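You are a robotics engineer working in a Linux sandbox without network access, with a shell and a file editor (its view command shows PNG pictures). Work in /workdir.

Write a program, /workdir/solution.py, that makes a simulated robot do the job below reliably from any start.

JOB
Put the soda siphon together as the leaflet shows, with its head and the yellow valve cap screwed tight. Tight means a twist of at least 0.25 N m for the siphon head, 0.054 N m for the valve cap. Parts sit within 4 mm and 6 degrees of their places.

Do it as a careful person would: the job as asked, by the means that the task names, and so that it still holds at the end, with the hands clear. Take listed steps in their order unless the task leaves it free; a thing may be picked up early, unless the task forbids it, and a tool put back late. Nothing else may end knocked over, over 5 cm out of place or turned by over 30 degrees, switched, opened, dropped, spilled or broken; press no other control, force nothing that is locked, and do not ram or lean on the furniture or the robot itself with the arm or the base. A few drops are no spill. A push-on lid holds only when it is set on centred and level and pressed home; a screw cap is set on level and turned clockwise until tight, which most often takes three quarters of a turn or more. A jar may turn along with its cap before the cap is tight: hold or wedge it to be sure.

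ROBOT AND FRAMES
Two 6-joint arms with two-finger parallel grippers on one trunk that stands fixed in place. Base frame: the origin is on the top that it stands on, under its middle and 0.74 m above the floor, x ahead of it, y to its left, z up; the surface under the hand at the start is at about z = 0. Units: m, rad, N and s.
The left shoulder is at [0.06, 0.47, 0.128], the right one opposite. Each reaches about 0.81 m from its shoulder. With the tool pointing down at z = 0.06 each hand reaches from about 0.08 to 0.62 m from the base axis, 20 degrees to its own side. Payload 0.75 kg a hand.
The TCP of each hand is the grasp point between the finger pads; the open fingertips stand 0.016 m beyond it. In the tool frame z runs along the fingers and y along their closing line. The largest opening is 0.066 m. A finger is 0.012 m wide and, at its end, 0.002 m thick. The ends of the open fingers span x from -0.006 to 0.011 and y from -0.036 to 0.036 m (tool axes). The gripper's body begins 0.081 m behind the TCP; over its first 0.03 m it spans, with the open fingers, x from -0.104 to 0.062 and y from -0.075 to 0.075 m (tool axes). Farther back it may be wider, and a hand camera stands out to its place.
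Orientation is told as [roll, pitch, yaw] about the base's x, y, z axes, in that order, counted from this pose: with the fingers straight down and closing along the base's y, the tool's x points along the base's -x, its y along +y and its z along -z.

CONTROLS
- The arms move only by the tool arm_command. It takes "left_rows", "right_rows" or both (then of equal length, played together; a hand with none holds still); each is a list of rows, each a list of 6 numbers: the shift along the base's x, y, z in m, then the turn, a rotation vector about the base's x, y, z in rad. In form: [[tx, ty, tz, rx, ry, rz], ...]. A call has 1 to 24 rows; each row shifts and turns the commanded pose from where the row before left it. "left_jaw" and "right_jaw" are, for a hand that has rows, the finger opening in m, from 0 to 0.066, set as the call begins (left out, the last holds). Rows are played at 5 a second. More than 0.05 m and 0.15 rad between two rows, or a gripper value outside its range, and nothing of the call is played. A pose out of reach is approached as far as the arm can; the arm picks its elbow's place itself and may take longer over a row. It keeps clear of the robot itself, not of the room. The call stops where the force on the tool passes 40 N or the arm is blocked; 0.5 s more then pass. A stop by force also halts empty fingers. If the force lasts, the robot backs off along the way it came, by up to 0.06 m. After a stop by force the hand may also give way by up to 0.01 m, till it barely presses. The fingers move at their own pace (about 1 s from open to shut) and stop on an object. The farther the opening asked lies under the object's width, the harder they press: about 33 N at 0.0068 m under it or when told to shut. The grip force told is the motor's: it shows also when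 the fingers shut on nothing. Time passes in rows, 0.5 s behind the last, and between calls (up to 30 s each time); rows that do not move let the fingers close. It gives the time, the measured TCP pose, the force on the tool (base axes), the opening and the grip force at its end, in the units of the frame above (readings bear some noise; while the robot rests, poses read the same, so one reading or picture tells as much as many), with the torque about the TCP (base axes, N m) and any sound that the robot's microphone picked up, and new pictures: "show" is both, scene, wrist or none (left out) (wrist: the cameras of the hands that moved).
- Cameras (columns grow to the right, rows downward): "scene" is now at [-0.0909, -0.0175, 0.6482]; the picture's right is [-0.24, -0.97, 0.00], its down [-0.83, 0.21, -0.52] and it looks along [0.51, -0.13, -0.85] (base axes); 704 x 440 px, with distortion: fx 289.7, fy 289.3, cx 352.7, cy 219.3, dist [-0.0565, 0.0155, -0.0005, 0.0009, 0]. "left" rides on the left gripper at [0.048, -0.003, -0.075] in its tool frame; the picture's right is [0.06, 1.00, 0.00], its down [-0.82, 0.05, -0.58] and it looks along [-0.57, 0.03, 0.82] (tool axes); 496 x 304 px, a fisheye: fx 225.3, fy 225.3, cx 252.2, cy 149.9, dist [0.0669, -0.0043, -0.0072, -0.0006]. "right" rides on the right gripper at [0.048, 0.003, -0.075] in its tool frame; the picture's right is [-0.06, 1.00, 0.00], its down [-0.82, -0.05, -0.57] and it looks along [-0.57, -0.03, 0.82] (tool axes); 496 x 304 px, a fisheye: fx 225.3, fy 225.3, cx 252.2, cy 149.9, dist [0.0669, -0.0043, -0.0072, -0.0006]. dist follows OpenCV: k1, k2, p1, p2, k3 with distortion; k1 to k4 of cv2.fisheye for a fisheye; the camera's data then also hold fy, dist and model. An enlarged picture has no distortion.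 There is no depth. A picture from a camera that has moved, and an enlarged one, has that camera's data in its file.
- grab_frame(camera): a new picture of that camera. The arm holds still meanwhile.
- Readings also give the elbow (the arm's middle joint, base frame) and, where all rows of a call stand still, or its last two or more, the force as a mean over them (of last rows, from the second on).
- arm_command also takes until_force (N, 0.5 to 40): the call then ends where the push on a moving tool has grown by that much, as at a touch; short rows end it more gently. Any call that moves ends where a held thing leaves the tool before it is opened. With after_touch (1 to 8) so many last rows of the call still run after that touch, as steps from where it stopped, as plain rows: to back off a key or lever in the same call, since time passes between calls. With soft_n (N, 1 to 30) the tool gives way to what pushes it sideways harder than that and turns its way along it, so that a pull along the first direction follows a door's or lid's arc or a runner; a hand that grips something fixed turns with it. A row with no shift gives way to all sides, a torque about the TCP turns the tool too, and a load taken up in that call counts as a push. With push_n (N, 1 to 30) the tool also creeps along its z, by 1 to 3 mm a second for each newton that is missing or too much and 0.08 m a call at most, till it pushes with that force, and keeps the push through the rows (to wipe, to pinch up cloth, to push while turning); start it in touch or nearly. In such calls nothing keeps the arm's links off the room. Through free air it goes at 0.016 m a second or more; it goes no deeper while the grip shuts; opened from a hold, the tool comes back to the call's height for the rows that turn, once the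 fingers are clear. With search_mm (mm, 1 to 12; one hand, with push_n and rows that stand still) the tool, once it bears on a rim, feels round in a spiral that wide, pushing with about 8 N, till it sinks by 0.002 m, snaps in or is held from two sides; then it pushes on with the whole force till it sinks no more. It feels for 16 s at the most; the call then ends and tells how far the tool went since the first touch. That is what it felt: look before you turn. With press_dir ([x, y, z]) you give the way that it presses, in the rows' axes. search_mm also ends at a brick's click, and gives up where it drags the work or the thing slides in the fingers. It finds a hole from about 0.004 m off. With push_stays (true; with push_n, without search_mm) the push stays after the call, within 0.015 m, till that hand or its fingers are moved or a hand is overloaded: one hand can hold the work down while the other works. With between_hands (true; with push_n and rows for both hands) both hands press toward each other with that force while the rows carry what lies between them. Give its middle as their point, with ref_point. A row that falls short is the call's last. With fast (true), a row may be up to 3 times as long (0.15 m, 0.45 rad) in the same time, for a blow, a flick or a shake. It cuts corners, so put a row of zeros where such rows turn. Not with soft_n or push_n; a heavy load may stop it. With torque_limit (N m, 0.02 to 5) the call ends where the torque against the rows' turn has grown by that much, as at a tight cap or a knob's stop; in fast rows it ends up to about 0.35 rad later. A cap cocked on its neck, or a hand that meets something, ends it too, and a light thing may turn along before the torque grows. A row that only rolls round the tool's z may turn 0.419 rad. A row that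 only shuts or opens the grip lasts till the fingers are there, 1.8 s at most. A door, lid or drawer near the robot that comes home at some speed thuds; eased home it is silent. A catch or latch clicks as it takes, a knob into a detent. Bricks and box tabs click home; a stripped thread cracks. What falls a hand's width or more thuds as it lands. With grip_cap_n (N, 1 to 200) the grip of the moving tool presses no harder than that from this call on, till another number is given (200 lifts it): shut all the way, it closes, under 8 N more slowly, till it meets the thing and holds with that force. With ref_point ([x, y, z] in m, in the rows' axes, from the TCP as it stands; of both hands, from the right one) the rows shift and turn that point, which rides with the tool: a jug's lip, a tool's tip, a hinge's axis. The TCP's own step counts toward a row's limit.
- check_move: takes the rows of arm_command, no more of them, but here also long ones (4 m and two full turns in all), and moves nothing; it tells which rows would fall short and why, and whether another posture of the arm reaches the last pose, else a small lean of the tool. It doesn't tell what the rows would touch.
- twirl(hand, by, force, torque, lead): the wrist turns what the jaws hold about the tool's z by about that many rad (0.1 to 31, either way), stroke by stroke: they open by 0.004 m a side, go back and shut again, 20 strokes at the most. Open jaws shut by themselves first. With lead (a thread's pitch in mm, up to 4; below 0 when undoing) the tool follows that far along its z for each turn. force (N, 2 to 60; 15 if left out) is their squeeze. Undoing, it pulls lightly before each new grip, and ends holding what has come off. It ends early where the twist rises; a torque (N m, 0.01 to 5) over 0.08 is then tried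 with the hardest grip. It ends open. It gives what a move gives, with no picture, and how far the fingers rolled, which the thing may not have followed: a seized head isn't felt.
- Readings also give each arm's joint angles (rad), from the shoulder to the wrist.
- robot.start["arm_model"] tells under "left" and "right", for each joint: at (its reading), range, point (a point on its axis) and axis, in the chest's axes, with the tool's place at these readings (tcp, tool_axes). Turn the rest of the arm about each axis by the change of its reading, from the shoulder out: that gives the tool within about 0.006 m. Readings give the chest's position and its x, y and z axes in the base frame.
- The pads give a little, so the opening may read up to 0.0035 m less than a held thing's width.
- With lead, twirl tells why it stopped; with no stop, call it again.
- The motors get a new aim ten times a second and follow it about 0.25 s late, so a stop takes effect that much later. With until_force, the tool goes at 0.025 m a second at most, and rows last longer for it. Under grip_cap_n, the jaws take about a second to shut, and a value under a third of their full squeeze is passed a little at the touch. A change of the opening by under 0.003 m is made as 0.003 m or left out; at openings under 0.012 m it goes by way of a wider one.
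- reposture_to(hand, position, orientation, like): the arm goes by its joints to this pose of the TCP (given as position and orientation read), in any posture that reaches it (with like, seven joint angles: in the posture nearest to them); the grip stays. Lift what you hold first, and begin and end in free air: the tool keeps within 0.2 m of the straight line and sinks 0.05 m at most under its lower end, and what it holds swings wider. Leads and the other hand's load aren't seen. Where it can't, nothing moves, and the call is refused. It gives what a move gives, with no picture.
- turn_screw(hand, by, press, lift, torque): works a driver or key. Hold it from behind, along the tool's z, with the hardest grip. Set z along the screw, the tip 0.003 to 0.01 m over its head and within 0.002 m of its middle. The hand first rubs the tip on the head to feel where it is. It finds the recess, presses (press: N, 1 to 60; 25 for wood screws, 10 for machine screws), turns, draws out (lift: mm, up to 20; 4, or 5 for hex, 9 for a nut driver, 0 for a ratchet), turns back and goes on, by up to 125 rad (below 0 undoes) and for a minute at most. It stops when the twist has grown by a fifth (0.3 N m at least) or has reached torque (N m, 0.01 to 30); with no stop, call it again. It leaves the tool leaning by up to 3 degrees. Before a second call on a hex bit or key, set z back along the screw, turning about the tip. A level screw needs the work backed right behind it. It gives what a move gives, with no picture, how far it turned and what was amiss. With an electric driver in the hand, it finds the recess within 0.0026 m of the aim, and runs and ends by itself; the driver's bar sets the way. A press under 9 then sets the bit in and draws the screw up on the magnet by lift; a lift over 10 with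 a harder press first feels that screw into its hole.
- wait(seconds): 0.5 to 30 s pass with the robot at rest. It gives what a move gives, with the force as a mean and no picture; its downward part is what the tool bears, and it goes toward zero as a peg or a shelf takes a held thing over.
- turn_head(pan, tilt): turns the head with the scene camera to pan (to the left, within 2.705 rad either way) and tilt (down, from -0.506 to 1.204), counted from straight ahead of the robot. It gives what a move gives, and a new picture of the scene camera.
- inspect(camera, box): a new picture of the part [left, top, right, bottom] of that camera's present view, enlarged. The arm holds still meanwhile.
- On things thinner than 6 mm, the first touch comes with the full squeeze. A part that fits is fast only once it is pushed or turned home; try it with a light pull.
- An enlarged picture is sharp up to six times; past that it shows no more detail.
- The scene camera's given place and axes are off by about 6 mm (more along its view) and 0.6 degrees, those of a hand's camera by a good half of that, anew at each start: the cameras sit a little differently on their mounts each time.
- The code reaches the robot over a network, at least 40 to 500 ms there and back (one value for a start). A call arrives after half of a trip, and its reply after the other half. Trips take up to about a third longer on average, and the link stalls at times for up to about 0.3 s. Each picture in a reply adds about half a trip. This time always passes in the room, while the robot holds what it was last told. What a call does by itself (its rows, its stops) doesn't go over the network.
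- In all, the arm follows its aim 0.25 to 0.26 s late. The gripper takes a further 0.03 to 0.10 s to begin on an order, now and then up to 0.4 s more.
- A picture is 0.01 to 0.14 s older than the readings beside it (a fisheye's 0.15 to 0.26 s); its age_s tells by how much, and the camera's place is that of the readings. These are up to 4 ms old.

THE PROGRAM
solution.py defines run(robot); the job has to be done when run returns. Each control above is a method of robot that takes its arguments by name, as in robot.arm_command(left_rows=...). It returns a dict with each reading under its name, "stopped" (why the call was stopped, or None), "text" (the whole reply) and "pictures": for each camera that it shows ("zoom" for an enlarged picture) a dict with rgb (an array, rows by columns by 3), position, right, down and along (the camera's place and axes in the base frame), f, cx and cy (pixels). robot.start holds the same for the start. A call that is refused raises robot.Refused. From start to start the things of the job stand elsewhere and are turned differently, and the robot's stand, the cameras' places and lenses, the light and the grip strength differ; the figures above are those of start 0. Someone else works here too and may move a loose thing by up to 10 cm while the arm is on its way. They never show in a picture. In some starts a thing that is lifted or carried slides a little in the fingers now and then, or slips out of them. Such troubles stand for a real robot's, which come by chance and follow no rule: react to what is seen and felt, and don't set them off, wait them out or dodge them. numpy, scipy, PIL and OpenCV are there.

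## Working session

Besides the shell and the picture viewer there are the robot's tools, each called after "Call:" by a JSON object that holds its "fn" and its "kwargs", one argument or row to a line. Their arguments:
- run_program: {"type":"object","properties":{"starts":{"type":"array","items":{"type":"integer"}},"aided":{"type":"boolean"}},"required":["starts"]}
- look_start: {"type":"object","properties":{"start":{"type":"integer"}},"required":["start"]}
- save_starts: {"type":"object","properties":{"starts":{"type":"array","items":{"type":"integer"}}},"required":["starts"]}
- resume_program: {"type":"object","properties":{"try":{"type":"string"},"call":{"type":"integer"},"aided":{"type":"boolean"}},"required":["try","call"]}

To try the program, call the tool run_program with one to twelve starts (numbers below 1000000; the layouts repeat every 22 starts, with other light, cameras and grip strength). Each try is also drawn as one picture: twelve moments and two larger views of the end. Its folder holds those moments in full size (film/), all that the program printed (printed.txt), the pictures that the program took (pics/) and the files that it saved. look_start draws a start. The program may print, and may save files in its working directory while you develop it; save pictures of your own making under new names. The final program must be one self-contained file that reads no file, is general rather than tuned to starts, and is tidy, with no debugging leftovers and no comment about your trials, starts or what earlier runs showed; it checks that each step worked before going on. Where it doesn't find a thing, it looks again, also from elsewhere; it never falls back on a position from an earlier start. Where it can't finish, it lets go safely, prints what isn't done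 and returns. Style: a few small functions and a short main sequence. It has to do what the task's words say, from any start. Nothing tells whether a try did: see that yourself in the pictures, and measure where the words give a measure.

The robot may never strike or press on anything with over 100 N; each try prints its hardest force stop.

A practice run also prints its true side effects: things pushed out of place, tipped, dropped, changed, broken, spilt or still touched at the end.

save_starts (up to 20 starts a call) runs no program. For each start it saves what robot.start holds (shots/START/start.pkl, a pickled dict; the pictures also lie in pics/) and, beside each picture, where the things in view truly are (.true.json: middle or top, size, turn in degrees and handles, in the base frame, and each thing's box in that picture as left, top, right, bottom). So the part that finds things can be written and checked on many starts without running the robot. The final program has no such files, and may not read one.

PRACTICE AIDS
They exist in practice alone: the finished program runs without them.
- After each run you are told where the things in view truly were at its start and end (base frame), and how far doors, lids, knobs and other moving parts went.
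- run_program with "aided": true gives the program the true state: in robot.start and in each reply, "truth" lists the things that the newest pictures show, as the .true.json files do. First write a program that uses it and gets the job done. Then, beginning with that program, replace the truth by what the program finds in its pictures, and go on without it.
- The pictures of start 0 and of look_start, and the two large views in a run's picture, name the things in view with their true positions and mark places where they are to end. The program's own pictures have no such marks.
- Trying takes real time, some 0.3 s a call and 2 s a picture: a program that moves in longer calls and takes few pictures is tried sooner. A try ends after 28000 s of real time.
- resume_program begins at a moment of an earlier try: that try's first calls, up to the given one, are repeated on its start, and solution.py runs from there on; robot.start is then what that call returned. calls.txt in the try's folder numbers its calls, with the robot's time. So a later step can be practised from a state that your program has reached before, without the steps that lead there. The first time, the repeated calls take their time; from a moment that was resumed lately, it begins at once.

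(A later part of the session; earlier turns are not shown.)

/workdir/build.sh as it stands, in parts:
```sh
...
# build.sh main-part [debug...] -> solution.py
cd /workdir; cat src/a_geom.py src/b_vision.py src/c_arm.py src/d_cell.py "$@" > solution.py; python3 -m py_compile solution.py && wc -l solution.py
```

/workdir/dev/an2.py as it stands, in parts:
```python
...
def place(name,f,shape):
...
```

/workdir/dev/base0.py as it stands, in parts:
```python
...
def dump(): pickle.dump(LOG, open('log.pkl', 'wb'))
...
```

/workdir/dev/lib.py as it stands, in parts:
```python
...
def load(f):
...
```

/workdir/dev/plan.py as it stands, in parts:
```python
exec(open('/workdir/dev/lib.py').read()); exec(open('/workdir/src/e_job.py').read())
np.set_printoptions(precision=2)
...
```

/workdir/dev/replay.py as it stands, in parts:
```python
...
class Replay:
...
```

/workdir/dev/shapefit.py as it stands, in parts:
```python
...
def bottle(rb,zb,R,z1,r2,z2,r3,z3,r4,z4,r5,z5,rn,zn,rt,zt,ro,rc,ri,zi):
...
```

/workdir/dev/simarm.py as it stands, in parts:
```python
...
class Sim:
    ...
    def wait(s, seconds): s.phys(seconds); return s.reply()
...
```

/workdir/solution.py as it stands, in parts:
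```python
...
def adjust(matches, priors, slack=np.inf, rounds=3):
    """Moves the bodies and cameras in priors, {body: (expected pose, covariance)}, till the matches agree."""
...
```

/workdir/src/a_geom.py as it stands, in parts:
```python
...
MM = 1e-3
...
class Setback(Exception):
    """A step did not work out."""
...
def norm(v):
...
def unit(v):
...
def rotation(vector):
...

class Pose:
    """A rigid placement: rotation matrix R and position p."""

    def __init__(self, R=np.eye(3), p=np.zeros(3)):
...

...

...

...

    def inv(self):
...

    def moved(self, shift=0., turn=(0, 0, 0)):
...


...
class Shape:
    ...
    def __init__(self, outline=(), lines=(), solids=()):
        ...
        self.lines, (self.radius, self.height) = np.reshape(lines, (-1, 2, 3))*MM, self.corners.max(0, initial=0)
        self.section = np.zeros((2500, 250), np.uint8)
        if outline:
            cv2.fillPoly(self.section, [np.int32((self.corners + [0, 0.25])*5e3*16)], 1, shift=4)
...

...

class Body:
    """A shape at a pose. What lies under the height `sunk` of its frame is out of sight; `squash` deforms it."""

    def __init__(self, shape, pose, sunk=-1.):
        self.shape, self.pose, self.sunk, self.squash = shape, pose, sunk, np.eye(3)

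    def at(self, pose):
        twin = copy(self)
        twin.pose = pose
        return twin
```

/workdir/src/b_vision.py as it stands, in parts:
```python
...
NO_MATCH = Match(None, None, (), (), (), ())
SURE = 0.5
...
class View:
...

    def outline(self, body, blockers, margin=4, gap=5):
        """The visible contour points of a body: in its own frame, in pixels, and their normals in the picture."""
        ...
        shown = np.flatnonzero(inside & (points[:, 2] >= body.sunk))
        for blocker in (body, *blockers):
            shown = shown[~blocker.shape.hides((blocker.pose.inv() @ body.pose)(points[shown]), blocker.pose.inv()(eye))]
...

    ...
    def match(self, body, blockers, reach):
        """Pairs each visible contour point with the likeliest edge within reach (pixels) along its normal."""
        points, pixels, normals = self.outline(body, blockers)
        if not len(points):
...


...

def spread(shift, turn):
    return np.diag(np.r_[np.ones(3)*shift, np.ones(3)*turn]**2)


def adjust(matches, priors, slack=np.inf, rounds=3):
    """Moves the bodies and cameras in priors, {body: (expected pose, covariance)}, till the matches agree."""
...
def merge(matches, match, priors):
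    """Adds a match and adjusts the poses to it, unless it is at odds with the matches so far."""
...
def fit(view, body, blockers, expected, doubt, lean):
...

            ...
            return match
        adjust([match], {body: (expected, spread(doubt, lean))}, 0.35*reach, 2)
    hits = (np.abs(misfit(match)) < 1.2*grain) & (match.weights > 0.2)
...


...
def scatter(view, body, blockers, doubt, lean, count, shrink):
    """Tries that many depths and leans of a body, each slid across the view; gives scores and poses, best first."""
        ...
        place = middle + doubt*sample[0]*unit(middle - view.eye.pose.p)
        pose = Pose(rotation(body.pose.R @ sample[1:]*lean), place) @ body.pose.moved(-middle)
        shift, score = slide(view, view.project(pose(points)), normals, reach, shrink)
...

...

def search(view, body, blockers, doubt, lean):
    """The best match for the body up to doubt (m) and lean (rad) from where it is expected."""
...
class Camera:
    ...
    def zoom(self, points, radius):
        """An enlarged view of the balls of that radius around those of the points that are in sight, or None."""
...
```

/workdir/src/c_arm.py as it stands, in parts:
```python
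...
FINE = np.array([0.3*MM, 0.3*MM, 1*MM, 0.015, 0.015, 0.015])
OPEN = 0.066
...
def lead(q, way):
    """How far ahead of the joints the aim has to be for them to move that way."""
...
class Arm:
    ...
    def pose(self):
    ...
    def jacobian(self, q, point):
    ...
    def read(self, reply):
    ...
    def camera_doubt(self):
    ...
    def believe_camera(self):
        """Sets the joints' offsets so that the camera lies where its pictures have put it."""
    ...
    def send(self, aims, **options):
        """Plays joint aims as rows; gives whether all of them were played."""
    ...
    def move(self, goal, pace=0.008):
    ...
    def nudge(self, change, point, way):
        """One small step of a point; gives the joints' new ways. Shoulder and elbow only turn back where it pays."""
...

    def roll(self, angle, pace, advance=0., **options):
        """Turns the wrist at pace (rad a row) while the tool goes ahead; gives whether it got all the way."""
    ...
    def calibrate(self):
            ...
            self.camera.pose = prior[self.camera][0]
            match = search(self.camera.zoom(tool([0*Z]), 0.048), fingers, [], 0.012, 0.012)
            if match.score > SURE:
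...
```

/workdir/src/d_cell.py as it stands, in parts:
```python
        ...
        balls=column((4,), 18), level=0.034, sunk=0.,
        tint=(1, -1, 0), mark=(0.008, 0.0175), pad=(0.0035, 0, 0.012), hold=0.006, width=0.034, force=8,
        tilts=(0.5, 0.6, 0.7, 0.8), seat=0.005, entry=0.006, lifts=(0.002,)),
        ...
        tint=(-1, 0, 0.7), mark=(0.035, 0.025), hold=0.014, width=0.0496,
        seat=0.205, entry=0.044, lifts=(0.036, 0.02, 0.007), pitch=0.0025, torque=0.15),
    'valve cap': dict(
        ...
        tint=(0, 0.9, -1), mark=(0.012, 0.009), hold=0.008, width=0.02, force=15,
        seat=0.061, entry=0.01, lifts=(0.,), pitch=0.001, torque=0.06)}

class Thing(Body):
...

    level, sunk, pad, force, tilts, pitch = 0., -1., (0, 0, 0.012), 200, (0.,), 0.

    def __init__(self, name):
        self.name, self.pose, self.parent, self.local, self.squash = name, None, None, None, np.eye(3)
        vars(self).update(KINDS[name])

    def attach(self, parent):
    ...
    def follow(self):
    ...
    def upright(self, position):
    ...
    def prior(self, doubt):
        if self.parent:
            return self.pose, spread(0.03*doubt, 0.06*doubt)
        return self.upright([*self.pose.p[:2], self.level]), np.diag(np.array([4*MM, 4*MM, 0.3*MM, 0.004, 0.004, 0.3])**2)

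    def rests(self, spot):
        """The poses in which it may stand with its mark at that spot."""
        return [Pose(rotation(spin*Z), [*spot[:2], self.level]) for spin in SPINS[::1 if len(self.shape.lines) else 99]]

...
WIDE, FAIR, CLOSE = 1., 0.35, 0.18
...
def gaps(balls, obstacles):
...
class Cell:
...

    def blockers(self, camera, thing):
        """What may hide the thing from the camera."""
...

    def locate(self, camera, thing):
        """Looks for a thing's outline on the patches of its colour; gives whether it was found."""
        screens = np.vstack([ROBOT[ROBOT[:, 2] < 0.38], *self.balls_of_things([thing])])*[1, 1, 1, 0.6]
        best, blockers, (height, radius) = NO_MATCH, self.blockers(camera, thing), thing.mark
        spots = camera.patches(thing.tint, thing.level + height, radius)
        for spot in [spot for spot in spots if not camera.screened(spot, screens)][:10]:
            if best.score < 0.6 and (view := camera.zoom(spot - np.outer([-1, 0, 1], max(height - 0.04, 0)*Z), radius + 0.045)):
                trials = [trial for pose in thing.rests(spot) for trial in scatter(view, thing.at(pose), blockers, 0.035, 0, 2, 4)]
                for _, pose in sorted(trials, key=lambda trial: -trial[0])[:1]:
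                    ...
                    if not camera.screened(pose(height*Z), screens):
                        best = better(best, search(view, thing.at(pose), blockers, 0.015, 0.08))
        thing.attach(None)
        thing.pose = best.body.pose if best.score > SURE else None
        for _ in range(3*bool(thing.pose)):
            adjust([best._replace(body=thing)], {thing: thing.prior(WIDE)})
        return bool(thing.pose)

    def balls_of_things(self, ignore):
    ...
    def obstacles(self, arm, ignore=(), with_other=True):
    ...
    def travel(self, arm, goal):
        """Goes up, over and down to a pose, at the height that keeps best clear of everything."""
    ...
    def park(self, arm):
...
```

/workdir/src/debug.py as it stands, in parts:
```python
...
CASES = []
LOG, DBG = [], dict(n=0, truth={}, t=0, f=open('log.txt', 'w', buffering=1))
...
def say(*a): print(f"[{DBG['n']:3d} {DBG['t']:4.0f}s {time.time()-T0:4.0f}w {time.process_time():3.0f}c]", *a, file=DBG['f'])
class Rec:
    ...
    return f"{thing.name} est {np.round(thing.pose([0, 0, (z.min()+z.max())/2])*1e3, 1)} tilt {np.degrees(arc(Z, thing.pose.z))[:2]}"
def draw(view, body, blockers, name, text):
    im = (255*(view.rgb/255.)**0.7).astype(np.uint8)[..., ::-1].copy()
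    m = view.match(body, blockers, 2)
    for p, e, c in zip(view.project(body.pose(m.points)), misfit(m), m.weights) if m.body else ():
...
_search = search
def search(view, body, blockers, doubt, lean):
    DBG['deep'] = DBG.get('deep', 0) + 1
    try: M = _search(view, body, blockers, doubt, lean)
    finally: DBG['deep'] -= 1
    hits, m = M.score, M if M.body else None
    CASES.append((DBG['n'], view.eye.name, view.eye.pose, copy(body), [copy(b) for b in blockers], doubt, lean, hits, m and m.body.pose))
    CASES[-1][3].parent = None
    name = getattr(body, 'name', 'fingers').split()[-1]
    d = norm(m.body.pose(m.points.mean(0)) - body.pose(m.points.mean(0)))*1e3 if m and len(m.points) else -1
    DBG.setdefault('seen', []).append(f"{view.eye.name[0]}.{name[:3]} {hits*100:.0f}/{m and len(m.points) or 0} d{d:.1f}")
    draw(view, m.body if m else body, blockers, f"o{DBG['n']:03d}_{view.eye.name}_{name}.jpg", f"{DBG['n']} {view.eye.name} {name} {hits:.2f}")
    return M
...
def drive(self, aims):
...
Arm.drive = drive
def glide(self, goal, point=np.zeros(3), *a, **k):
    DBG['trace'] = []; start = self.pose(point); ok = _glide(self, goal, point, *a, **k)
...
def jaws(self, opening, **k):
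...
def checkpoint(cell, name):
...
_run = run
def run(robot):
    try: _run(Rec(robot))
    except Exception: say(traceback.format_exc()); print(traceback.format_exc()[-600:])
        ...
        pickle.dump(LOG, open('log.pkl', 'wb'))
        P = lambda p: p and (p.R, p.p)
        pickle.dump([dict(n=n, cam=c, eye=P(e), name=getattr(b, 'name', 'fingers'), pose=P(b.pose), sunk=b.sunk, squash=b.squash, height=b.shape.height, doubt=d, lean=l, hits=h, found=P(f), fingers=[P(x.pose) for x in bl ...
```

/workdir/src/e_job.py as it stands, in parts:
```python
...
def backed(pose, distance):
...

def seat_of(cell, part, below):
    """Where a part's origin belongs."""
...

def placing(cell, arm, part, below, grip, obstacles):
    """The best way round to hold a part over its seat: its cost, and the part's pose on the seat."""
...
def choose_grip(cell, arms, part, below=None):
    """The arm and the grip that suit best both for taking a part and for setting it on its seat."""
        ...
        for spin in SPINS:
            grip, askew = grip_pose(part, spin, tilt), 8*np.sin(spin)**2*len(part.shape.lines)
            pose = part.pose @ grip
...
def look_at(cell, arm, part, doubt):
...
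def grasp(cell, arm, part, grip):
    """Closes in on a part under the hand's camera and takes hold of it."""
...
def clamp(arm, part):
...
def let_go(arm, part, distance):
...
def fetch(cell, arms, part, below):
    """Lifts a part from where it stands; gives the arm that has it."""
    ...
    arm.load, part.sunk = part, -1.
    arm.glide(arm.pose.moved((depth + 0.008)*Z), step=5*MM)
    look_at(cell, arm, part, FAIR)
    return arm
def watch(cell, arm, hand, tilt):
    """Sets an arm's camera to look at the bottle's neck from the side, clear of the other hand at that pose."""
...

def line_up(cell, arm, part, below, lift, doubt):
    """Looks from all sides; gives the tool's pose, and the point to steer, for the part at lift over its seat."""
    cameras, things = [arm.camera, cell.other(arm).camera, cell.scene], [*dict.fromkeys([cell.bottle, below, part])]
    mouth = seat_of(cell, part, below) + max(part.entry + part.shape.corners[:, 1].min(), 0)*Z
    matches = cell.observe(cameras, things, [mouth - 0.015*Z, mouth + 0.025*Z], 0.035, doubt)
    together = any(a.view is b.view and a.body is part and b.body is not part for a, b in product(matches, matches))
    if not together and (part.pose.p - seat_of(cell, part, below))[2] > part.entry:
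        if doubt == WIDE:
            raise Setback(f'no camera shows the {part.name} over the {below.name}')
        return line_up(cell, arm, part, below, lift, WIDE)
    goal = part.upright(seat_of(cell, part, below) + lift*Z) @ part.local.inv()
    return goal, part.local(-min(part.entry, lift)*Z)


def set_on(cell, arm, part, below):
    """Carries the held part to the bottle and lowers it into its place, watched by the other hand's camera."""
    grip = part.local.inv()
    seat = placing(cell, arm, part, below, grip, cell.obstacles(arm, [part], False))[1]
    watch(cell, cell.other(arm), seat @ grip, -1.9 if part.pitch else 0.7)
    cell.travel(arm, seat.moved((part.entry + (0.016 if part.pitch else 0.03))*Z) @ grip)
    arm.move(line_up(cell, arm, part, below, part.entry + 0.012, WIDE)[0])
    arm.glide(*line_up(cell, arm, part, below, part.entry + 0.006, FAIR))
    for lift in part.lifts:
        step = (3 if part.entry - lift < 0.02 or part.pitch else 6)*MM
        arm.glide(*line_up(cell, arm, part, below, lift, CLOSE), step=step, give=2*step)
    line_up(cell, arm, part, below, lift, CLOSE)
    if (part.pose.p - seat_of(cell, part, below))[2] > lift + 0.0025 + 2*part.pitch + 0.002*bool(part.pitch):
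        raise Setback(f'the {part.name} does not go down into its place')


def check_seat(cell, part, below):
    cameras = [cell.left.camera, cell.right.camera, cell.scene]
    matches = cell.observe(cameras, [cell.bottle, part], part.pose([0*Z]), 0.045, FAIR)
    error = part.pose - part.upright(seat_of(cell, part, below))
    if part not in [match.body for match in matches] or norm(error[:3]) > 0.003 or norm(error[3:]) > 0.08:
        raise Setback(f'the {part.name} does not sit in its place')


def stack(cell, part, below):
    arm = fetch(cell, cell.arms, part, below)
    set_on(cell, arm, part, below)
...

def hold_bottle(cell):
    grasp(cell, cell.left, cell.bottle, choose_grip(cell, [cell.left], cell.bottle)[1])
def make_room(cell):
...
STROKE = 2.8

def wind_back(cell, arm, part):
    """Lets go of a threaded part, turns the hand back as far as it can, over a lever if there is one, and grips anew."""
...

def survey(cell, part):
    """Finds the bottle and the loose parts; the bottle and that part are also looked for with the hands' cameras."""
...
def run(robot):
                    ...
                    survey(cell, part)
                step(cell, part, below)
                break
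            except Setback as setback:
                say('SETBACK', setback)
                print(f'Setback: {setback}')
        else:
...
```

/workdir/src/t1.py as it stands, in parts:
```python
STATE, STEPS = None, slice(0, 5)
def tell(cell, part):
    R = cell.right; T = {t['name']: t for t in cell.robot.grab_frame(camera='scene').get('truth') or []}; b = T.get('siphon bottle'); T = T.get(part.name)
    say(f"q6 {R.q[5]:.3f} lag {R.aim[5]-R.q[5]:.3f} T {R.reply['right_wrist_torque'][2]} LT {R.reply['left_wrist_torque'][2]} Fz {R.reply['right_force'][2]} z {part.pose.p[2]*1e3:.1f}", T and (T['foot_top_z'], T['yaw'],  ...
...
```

View /workdir/v/m.png

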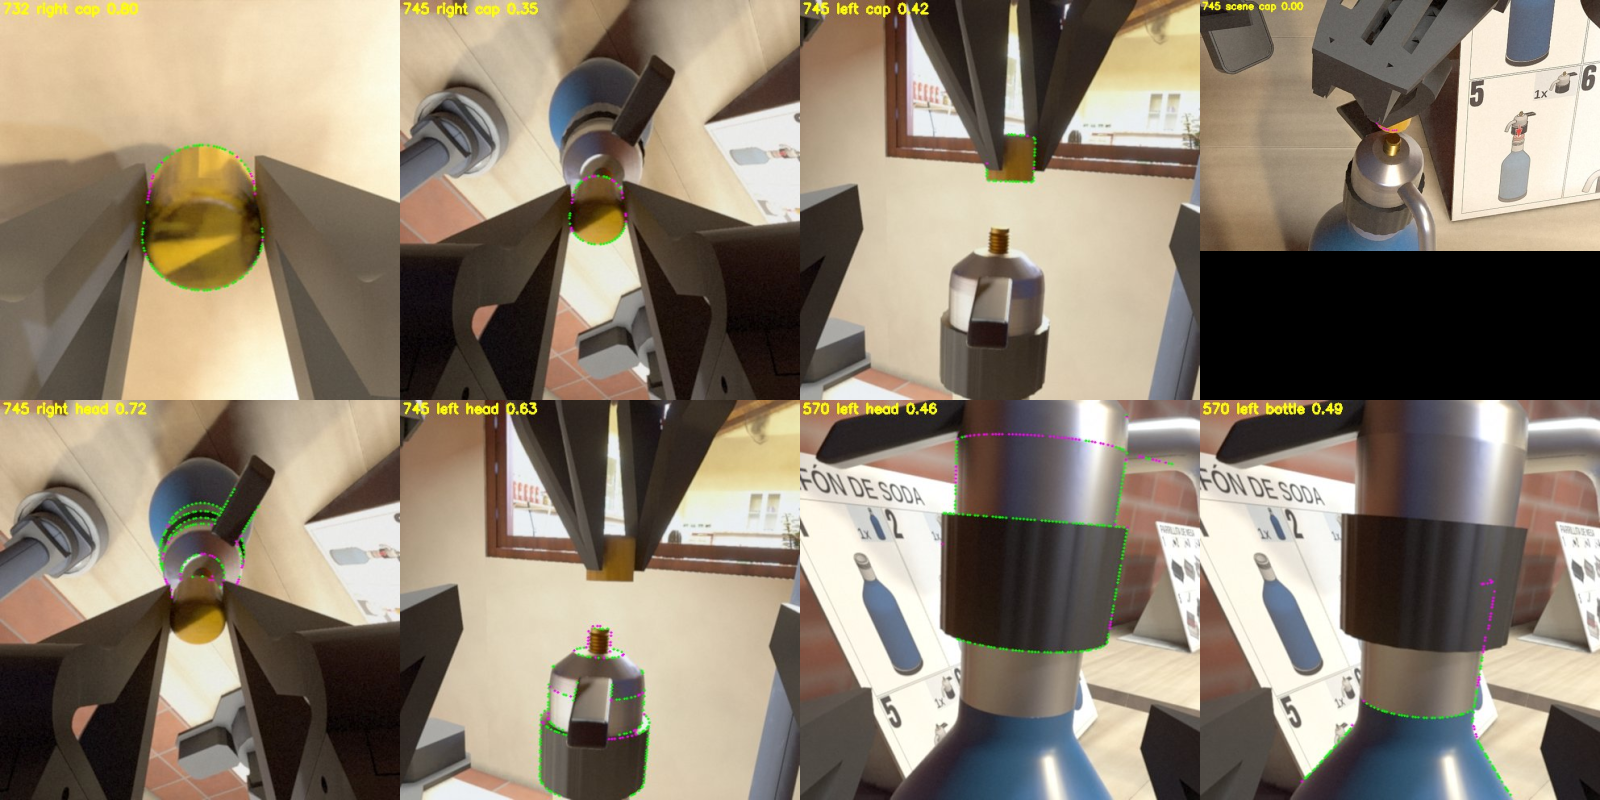

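```bash
cd /workdir && cp -r src src_019 && python3 - <<'E'
def sub(f,a,b,c=1):
    s=open(f).read(); assert a in s,(f,a); open(f,'w').write(s.replace(a,b) if c==0 else s.replace(a,b,c))
def between(f,a,b,new):
    s=open(f).read(); i=s.index(a); j=s.index(b,i) if b else len(s); open(f,'w').write(s[:i]+new+s[j:])
A,B,C,D,J='src/a_geom.py','src/b_vision.py','src/c_arm.py','src/d_cell.py','src/e_job.py'
sub(A,'''        self.section = np.zeros((2500, 250), np.uint8)
''','''        self.round, self.section = not len(lines), np.zeros((2500, 250), np.uint8)
''')
between(A,'class Body:',None,'''class Body:
    """A shape at a pose. What lies under the height `sunk` of its frame is out of sight; `squash` deforms it."""

    sunk, squash, bystanders, mates = -1., np.eye(3), (), ()

    def __init__(self, shape, pose):
        self.shape, self.pose = shape, pose

    def at(self, pose):
        twin = copy(self)
        twin.pose = pose
        return twin

    def amid(self, bystanders, mates):
        """A twin that these bodies may hide; the mates go along wherever it is tried."""
        twin = copy(self)
        twin.bystanders, twin.mates = bystanders, [mate.at(self.pose.inv() @ mate.pose) for mate in mates]
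        return twin

    def blockers(self):
        return [self, *self.bystanders, *(mate.at(self.pose @ mate.pose) for mate in self.mates)]

    def play(self, shift, lean, spin):
        """The covariance of its pose. A round body's spin does not show, so that is held fast."""
        covariance, axis = spread(shift, lean), np.r_[0, 0, 0, self.pose.z]
        return covariance + ((1e-3 if self.shape.round else spin)**2 - lean**2)*np.outer(axis, axis)


''')
sub(A,'''class Pose:''','''def spread(shift, turn):
    return np.diag(np.r_[np.ones(3)*shift, np.ones(3)*turn]**2)


class Pose:''')
sub(B,'''def spread(shift, turn):
    return np.diag(np.r_[np.ones(3)*shift, np.ones(3)*turn]**2)


''','')
sub(B,'for blocker in (body, *blockers):','for blocker in body.blockers():')
sub(B,', blockers,',',',0); sub(B,'self.outline(body, blockers)','self.outline(body)')
sub(B,'(expected, spread(doubt, lean))','(expected, body.play(doubt, lean, lean))')
sub(B,'rotation(body.pose.R @ sample[1:]*lean)','rotation(body.pose.R @ (sample[1:]*[1, 1, not body.shape.round])*lean)')
sub(C,'fingers, [], 0.012','fingers, 0.012')
between(C,'    def glide(','    def roll(','''    def glide(self, goal, point=np.zeros(3), step=3*MM, give=9*MM):
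        """Takes a point of the tool frame straight to its place in small, corrected steps.

        Ends early, and eases off, where something holds it back by `give`; gives the distance that is left."""
        along, way, slack = unit(goal(point) - self.pose(point)), np.zeros(6), self.aim - self.q - lead(self.q, 0)
        for count in range(int(1.5*norm(goal(point) - self.pose(point))/step) + 9, -1, -1):
            error = np.r_[goal(point) - self.pose(point), (goal - self.pose)[3:]]
            strain = self.aim - self.q - lead(self.q, way) - slack
            there = norm(error/FINE) < 2.2
            if there or not count or norm(self.jacobian(self.joints, self.pose(point))[:3] @ strain) > give:
                break
            far = max(error[:3] @ along - step/2, 0)
            way = self.nudge(0.6*error + np.r_[along*(min(far, step) - 0.6*far), 0, 0, 0], self.pose(point), way)
        if way.any():
            self.drive([self.q + lead(self.q, 0) + slack + strain*(1 if there else 0.3)])
        return norm(goal(point) - self.pose(point))

''')
sub(D,'pad=(0.0035, 0, 0.012), hold=0.006,','pad=(0.005, 0, 0.012), hold=0.007,')
sub(D,'seat=0.205, entry=0.044, lifts=(0.036, 0.02, 0.007), pitch=0.0025, torque=0.15','seat=0.2055, entry=0.044, lifts=(0.036, 0.02, 0.007), pitch=0.0025, torque=0.5')
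sub(D,'pitch=0.001, torque=0.06','pitch=0.001, torque=0.2')
sub(D,'''    level, sunk, pad, force, tilts, pitch = 0., -1., (0, 0, 0.012), 200, (0.,), 0.

    def __init__(self, name):
        self.name, self.pose, self.parent, self.local, self.squash = name, None, None, None, np.eye(3)
''','''    level, pad, force, tilts, pitch = 0., (0, 0, 0.012), 200, (0.,), 0.

    def __init__(self, name):
        self.name, self.pose, self.parent, self.local = name, None, None, None
''')
sub(D,'''            return self.pose, spread(0.03*doubt, 0.06*doubt)
        return self.upright([*self.pose.p[:2], self.level]), np.diag(np.array([4*MM, 4*MM, 0.3*MM, 0.004, 0.004, 0.3])**2)''','''            return self.pose, self.play(0.03*doubt, 0.06*doubt, 0.1*doubt)
        return self.upright([*self.pose.p[:2], self.level]), self.play([4*MM, 4*MM, 0.3*MM], 0.004, 0.3)''')
sub(D,'SPINS[::1 if len(self.shape.lines) else 99]','SPINS[:1 if self.shape.round else None]')
between(D,'    def blockers(self, camera, thing):','    def locate(','''    def subject(self, camera, thing):
        """The thing amid all that may hide it from the camera."""
        others = [(other.parent or other, other) for other in self.things if other is not thing and other.pose]
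        others += [(arm, body) for arm in self.arms for body in arm.blockers()[:2 if arm.camera is camera else None]]
        group = None if thing.parent in self.arms and thing.parent.camera is camera else thing.parent or thing
        return thing.amid(*([body for owner, body in others if (owner is group) == mate] for mate in (False, True)))

    def observe(self, cameras, things, points, radius, doubt):
        """Looks at the points with each camera, and makes all poses agree with where the things show.

        doubt tells how far off the poses may be, as a share of the worst. Gives the pairs of view and thing seen."""
        reply, matches = self.robot.wait(seconds=0.5), []
        priors = {self.scene: (self.scene.pose, spread(0.006, 0.01)*doubt**4)}
        for arm in self.arms:
            arm.read(reply)
            priors[arm.camera] = arm.camera.pose, arm.camera_doubt()*doubt**2
        views = [view for camera in cameras if (view := camera.zoom(np.array(points), radius + 0.025*doubt))]
        for reach, thing in product((doubt, CLOSE), things):
            seen, found = [(match.view, match.body) for match in matches], []
            for view in (view for view in views if (view, thing) not in seen):
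                wide = CLOSE if (view, thing.parent) in seen else reach
                lean = (0.03 + 0.06*wide)*(2 if thing.parent else 1)
                found.append(search(view, self.subject(view.eye, thing), 0.025*wide, lean))
            for match in sorted((m for m in found if m.score > SURE), key=lambda m: -m.score*len(m.points)):
                priors.setdefault(thing, thing.prior(doubt))
                matches = merge(matches, match._replace(body=thing), priors)
            for other in set(self.things) - set(priors):
                other.follow()
        for thing in things:
            thing.attach(thing.parent)
        for arm in self.arms:
            arm.believe_camera()
        return [(match.view, match.body) for match in matches]

''')
sub(D,'''        best, blockers, (height, radius) = NO_MATCH, self.blockers(camera, thing), thing.mark
''','''        thing.attach(None)
        best, subject, (height, radius) = NO_MATCH, self.subject(camera, thing), thing.mark
''')
sub(D,'scatter(view, thing.at(pose), blockers, 0.035','scatter(view, subject.at(pose), 0.035')
sub(D,'search(view, thing.at(pose), blockers, 0.015','search(view, subject.at(pose), 0.015')
sub(D,'''        thing.attach(None)
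        thing.pose = best''','''        thing.pose = best''')

between(J,'def line_up(','def hold_bottle(','''def line_up(cell, arm, part, below, lift, doubt):
    """Looks from all sides; gives the tool's pose, and the point to steer, for the part at lift over its seat."""
    cameras, things = [arm.camera, cell.other(arm).camera, cell.scene], [*dict.fromkeys([cell.bottle, below, part])]
    mouth = seat_of(cell, part, below) + max(part.entry + part.shape.corners[:, 1].min(), 0)*Z
    seen = cell.observe(cameras, things, [mouth - 0.015*Z, mouth + 0.025*Z], 0.035, doubt)
    together = any((view, part) in seen and thing is not part for view, thing in seen)
    if not together and rise(cell, part, below) > part.entry:
        if doubt == WIDE:
            raise Setback(f'no camera shows the {part.name} over the {below.name}')
        return line_up(cell, arm, part, below, lift, WIDE)
    goal = part.upright(seat_of(cell, part, below, centred=part.entry - lift > 0.03) + lift*Z)
    return goal @ part.local.inv(), part.local(-min(part.entry, lift)*Z)


def set_on(cell, arm, part, below):
    """Carries the held part to the bottle and lowers it into its place, watched by the other hand's camera."""
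    grip = part.local.inv()
    seat = placing(cell, arm, part, below, grip, cell.obstacles(arm, [part], False))[1]
    watch(cell, cell.other(arm), seat @ grip, -1.9 if part.pitch else 0.7)
    cell.travel(arm, seat.moved((part.entry + (0.016 if part.pitch else 0.03))*Z) @ grip)
    look_at(cell, arm, part, FAIR)
    arm.move(line_up(cell, arm, part, below, part.entry + 0.012, WIDE)[0])
    arm.glide(*line_up(cell, arm, part, below, part.entry + 0.006, FAIR))
    for lift in part.lifts:
        step = (3 if part.entry - lift < 0.02 or part.pitch else 6)*MM
        arm.glide(*line_up(cell, arm, part, below, lift, CLOSE), step=step, give=3*MM + step)
    line_up(cell, arm, part, below, lift, CLOSE)
    if rise(cell, part, below) > lift + (0.007 if part.pitch else 0.0025):
        raise Setback(f'the {part.name} does not go down into its place')


def seated(cell, part, below):
    """Looks whether a part on the bottle sits in its place."""
    cameras = [cell.left.camera, cell.right.camera, cell.scene]
    seen = cell.observe(cameras, [*dict.fromkeys([cell.bottle, below, part])], part.pose([0*Z]), 0.04, WIDE)
    error = part.pose - part.upright(seat_of(cell, part, below, centred=True))
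    say('seated', error[:3]*1e3, error[3:])
    if not any(thing is part for _, thing in seen) or norm(error[:3]*[1, 1, 1.4]) > 0.0036 or norm(error[3:]) > 0.08:
        return False
    part.pose = part.upright(part.pose.p - error[2]*Z)
    part.attach(cell.bottle)
    return True


def stack(cell, part, below):
    arm = fetch(cell, cell.arms, part, below)
    set_on(cell, arm, part, below)
    part.pose, part.squash = part.upright(seat_of(cell, part, below)), np.eye(3)
    part.attach(cell.bottle)
    let_go(arm, part, 0.04)


''')
between(J,'def seat_of(','def placing(','''def seat_of(cell, part, below, centred=False):
    """Where a part's origin belongs: over the part below, or centred in the bottle."""
    return cell.bottle.pose((below.local.p*(Z if centred else 1) if below.parent else 0) + part.seat*Z)


def rise(cell, part, below):
    return (part.pose.p - seat_of(cell, part, below))[2]


''')
sub(J,'''    arm.glide(arm.pose.moved((depth + 0.008)*Z), step=5*MM)
''','''    if arm.glide(arm.pose.moved((depth + 0.008)*Z), step=5*MM, give=0.015) > 0.005:
        raise Setback(f'the {part.name} does not come up')
''')
sub(J,'8*np.sin(spin)**2*len(part.shape.lines)','0 if part.shape.round else 32*np.sin(spin)**2')
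between(J,'def wind_back(','def survey(','''def wind_back(arm, part):
    """Lets go of a threaded part, turns the hand back as far as it can, over a lever if there is one, and grips anew."""
    start = arm.pose.moved((part.pose.p + part.hold*Z - arm.pose(part.pad))*Z)
    angles = np.linspace(arm.q[5] + STROKE, 1, 50)
    angle = next(a for a in angles if part.shape.round or abs(part.pose.R[:, 0] @ start.R @ rotation(-a*Z) @ Y) < 0.5)
    goal = start @ Pose(rotation(-angle*Z))
    arm.jaws(min(OPEN, part.width + 0.018))
    if not part.shape.round:
        arm.move(start.moved(0.052*Z), 0.012)
    arm.roll(-angle, 0.125)
    if not part.shape.round:
        arm.move(goal.moved(0.008*Z), 0.012)
    arm.glide(goal)
    clamp(arm, part)


def twist(arm):
    return arm.reply[arm.side + '_wrist_torque'][2]


def pull_tight(arm, part):
    """Goes on turning in small steps; gives whether the twist came up to the part's torque."""
    twists = [0, 0]
    while len(twists) < 32 and arm.aim[5] < STROKE + 0.15 and min(twists[-2:]) < part.torque:
        arm.drive([arm.aim + np.r_[np.zeros(5), 0.04*part.torque]]*2)
        twists.append(twist(arm))
        say(f'q6 {arm.q[5]:.3f} lag {arm.aim[5]-arm.q[5]:.3f} T {twists[-1]} LT {arm.reply["left_wrist_torque"][2]}')
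    return min(twists[-2:]) >= part.torque


def stroke(arm, part):
    """Turns a threaded part as far as the wrist goes; gives whether it got tight."""
    while (angle := min(STROKE - arm.aim[5], 1.4)) > 0.01:
        free = arm.roll(angle, 0.06, part.pitch*angle/(2*np.pi), torque_limit=0.3*part.torque)
        say(f'roll q6 {arm.q[5]:.3f} lag {arm.aim[5]-arm.q[5]:.3f} T {twist(arm)}', free)
        if (not free or twist(arm) > 0.1 + 0.3*part.torque) and pull_tight(arm, part):
            return True
    return False


def tighten(cell, arm, part, below):
    for _ in range(10):
        angle, height = arm.q[5], rise(cell, part, below)
        part.attach(arm)
        tight = stroke(arm, part)
        part.follow()
        height = 0 if tight else max(height - part.pitch*(arm.q[5] - angle)/(2*np.pi), 0)
        part.pose = part.pose.moved((height - rise(cell, part, below))*Z)
        cell.bottle.pose = cell.bottle.pose.moved((part.pose.p - seat_of(cell, part, below))*[1, 1, 0])
        part.attach(cell.bottle)
        tell(cell, part)
        if tight:
            return probe(cell, arm, part)
        wind_back(arm, part)
    raise Setback(f'the {part.name} does not get tight')


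def screw(cell, part, below):
    arm = cell.right
    if part.parent is cell.bottle:
        cell.park(cell.left)
        grasp(cell, arm, part, choose_grip(cell, [arm], part)[1])
    else:
        fetch(cell, [arm], part, below)
        make_room(cell)
        set_on(cell, arm, part, below)
        arm.load = None
        part.attach(cell.bottle)
    hold_bottle(cell)
    checkpoint(cell, 'held')
    tighten(cell, arm, part, below)
    let_go(arm, part, 0.02 if part.shape.round else 0.045)
    let_go(cell.left, cell.bottle, 0.07)


def back_off(cell):
    """Gets both hands clear of everything; a part that is carried stays in the hand."""
    for arm in cell.right, cell.left:
        if arm.load and abs(arm.width + 0.0015 - arm.load.width) > 0.005:
            arm.load.attach(None)
            arm.load = None
        if arm.load:
            arm.glide(arm.pose.moved(np.clip(0.26 + arm.load.entry/2 - arm.load.pose.p[2], 0, arm.load.entry + 0.01)*Z), step=6*MM)
        elif gaps(np.r_[arm.pose.p, 0][None], cell.obstacles(arm))[0] < 0.02:
            arm.jaws(OPEN)
            arm.move(backed(arm.pose, 0.04))
    for arm in cell.arms:
        cell.park(arm)
        arm.offset = np.zeros(6)


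''')
sub(J,'''                step(cell, part, below)
                break
''','''                step(cell, part, below)
                if not seated(cell, part, below):
                    raise Setback(f'the {part.name} does not sit in its place')
                break
''')
G='src/debug.py'
sub(G,'def draw(view, body, blockers, name, text):','def draw(view, body, name, text):'); sub(G,'view.match(body, blockers, 2)','view.match(body, 2)')
sub(G,'def search(view, body, blockers, doubt, lean):','def search(view, body, doubt, lean):'); sub(G,'_search(view, body, blockers, doubt, lean)','_search(view, body, doubt, lean)')
between(G,"    CASES.append(","    name = getattr","")
sub(G,'''    draw(view, m.body if m else body, blockers, f"o{DBG['n']:03d}_{view.eye.name}_{name}.jpg"''','''    if m: draw(view, m.body, f"o{DBG['n']:03d}_{view.eye.name}_{name}.jpg"''')
sub(G,'''    DBG.setdefault('seen', []).append(''','''    if m: DBG.setdefault('seen', []).append(''')
between(G,"        P = lambda p: p and (p.R, p.p)\n",None,"")
sub(G,"    try: _run(Rec(robot))","    pickle.dump(dict(robot.start), open('start.pkl', 'wb'))\n    try: _run(Rec(robot))")
open('src/t1.py','w').write('''

STATE, STEPS = '''+open('runs/019_start13/cp_699_cap.txt').read()+''', slice(4, 5)
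def tell(cell, part):
    R = cell.right; T = {t['name']: t for t in cell.robot.grab_frame(camera='scene').get('truth') or []}; b = T.get('siphon bottle'); T = T.get(part.name)
    say(f"q6 {R.q[5]:.3f} lag {R.aim[5]-R.q[5]:.3f} T {R.reply['right_wrist_torque'][2]} LT {R.reply['left_wrist_torque'][2]} Fz {R.reply['right_force'][2]} z {part.pose.p[2]*1e3:.1f} w {R.width}", T and (T['foot_top_z'], T['yaw'], T['tilt']) or '', b and b['yaw'])
def probe(cell, R, part):
    for i in range(60):
        R.send([R.aim + [0, 0, 0, 0, 0, 0.01]]*2)
        if i % 3 == 0: tell(cell, part)
        else: say(f"q6 {R.q[5]:.3f} lag {R.aim[5]-R.q[5]:.3f} T {R.reply['right_wrist_torque'][2]} LT {R.reply['left_wrist_torque'][2]}")
        if R.q[5] > 2.93 or twist(R) > .7: break
    tell(cell, part)
''')
E
./build.sh src/e_job.py src/t1.py src/debug.py; sed -n 697,702p runs/019_start13/calls.txt; python3 -m pyflakes solution.py 2>&1 | head
```

```text
1272 solution.py
697 1122.3 s inspect
698 1122.8 s inspect
699 1123.2 s inspect
700 1134.0 s arm_command
701 1139.5 s arm_command
702 1140.9 s arm_command
python3.13: No module named pyflakes
```

```bash
cd /workdir && python3 - <<'E'
def sub(f,a,b,c=1):
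    s=open(f).read(); assert a in s,(f,a); open(f,'w').write(s.replace(a,b) if c==0 else s.replace(a,b,c))
sub('src/d_cell.py','''        thing.pose = best.body.pose if best.score > SURE else None
        for _ in range(3*bool(thing.pose)):
            adjust([best._replace(body=thing)], {thing: thing.prior(WIDE)})
        return bool(thing.pose)
''','''        if best.score > SURE:
            thing.pose = best.body.pose
            for _ in range(3):
                adjust([best._replace(body=thing)], {thing: thing.prior(WIDE)})
        return best.score > SURE
''')
E
./build.sh src/e_job.py src/t1.py src/debug.py; cd /tmp/rp && cat > a.py <<'E'
import sys; sys.path.insert(0,'/workdir/dev')
from replay import *
src=open('/workdir/solution.py').read(); exec(src)
STATE,STEPS=None,slice(0,5)
try: run(Replay('/workdir/runs/019_start5',57))
except Done: pass
E
python3 a.py; grep "see\|locate" log.txt | cut -c1-200; tail -3 log.txt | cut -c1-200
```

```text
1273 solution.py
diverged at 42 wait arm_command
[ 17   35s    1w   2c]   locate s.bot 90/256 d7.8 (array([197., -83., 111.]), -90) (array([198., -95., 111.]), -124.0)
[ 22   35s    3w   3c]   locate s.tub 6/200 d5.8, s.tub 7/149 d3.4, s.tub 84/162 d3.9 (array([125., 112., 108.]), -90) (array([126., 102., 108.]), -94.0)
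[ 27   35s    6w   7c]   locate s.hea 12/312 d2.7, s.hea 22/167 d0.8, s.hea 13/366 d0.5, s.hea 86/320 d3.7 (array([  29., -141.,   35.]), -82) (array([  27., -153.,   36.]), -83.0)
[ 29   35s    6w   7c]   locate s.sle 92/207 d0.6 (array([135., 253.,  34.]), -90) (array([135., 242.,  34.]), -94.0)
[ 31   35s    7w   7c]   locate s.rin 90/165 d1.7 (array([131., 183.,  35.]), -90) (array([130., 172.,  35.]), -94.0)
[ 33   35s    7w   7c]   locate s.cap 97/61 d3.4 (array([ 185., -246.,    9.]), -90) (array([ 185., -261.,    9.]), -126.0)
[ 38   66s    8w   8c]   see l.sle 88/204 d11.4  | [-68.1 330.3  33.7] tilt [ 0.1 -0.1] true [-63. 337.  34.] 0 y-94.0 off[ 1.3  1.  -1.4 -1.3  3.8 -1.2]
[ 41   73s    8w   9c]   see l.sle 91/238 d2.7  | [-70.9 326.1  33.7] tilt [ 0.1 -0.1] true [-63. 337.  34.] 0 y-94.0 off[ 1.4  1.1 -1.2 -2.1  4.1 -1.2]
[ 38   66s    8w   8c]   see l.sle 88/204 d11.4  | [-68.1 330.3  33.7] tilt [ 0.1 -0.1] true [-63. 337.  34.] 0 y-94.0 off[ 1.3  1.  -1.4 -1.3  3.8 -1.2]
[ 39   71s    8w   8c] left move by [-19. -22. -51.] to [143. 259.  93.] err [-0.5  6.6  4.7] [ 0.   0.3 20.3] q [-0.67 -0.47  2.62 -0.68  0.98  1.84] w 0.0611
[ 41   73s    8w   9c]   see l.sle 91/238 d2.7  | [-70.9 326.1  33.7] tilt [ 0.1 -0.1] true [-63. 337.  34.] 0 y-94.0 off[ 1.4  1.1 -1.2 -2.1  4.1 -1.2]
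```

Call:
{"fn": "resume_program", "kwargs": {
  "try": "019_start13",
  "call": 699,
  "aided": true
}}

```text
start 13: the program ran to its end; ended at 1796 s after 397 calls; force stops 0; side effects: none; picture: runs/020_start13/film.png
truly, at the start (base frame, m): siphon bottle middle [0.204, -0.001, 0.111], turned -122.0 degrees; neck sleeve middle [0.159, 0.25, 0.034], turned -127.0 degrees; sealing ring middle [0.116, 0.195, 0.035], turned -127.0 degrees; riser tube middle [0.074, 0.139, 0.108], turned -127.0 degrees; siphon head middle [0.185, -0.209, 0.036], turned -50.0 degrees; valve cap middle [0.119, -0.331, 0.009], turned -61.0 degrees; leaflet middle [0.394, -0.349, 0.133], turned -80.0 degrees; drying block middle [0.116, 0.195, 0.017], turned -127.0 degrees
truly, at the end (base frame, m): siphon bottle middle [0.164, -0.062, 0.111], turned -138.0 degrees; siphon head middle [0.163, -0.062, 0.241], turned -62.0 degrees; valve cap middle [0.164, -0.062, 0.275], turned 70.0 degrees; leaflet middle [0.394, -0.349, 0.133], turned -80.0 degrees; drying block middle [0.117, 0.195, 0.017], turned -127.0 degrees
Setback: the valve cap does not sit in its place
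Setback: the right arm does not reach its place
Setback: the valve cap is not where it was seen
```

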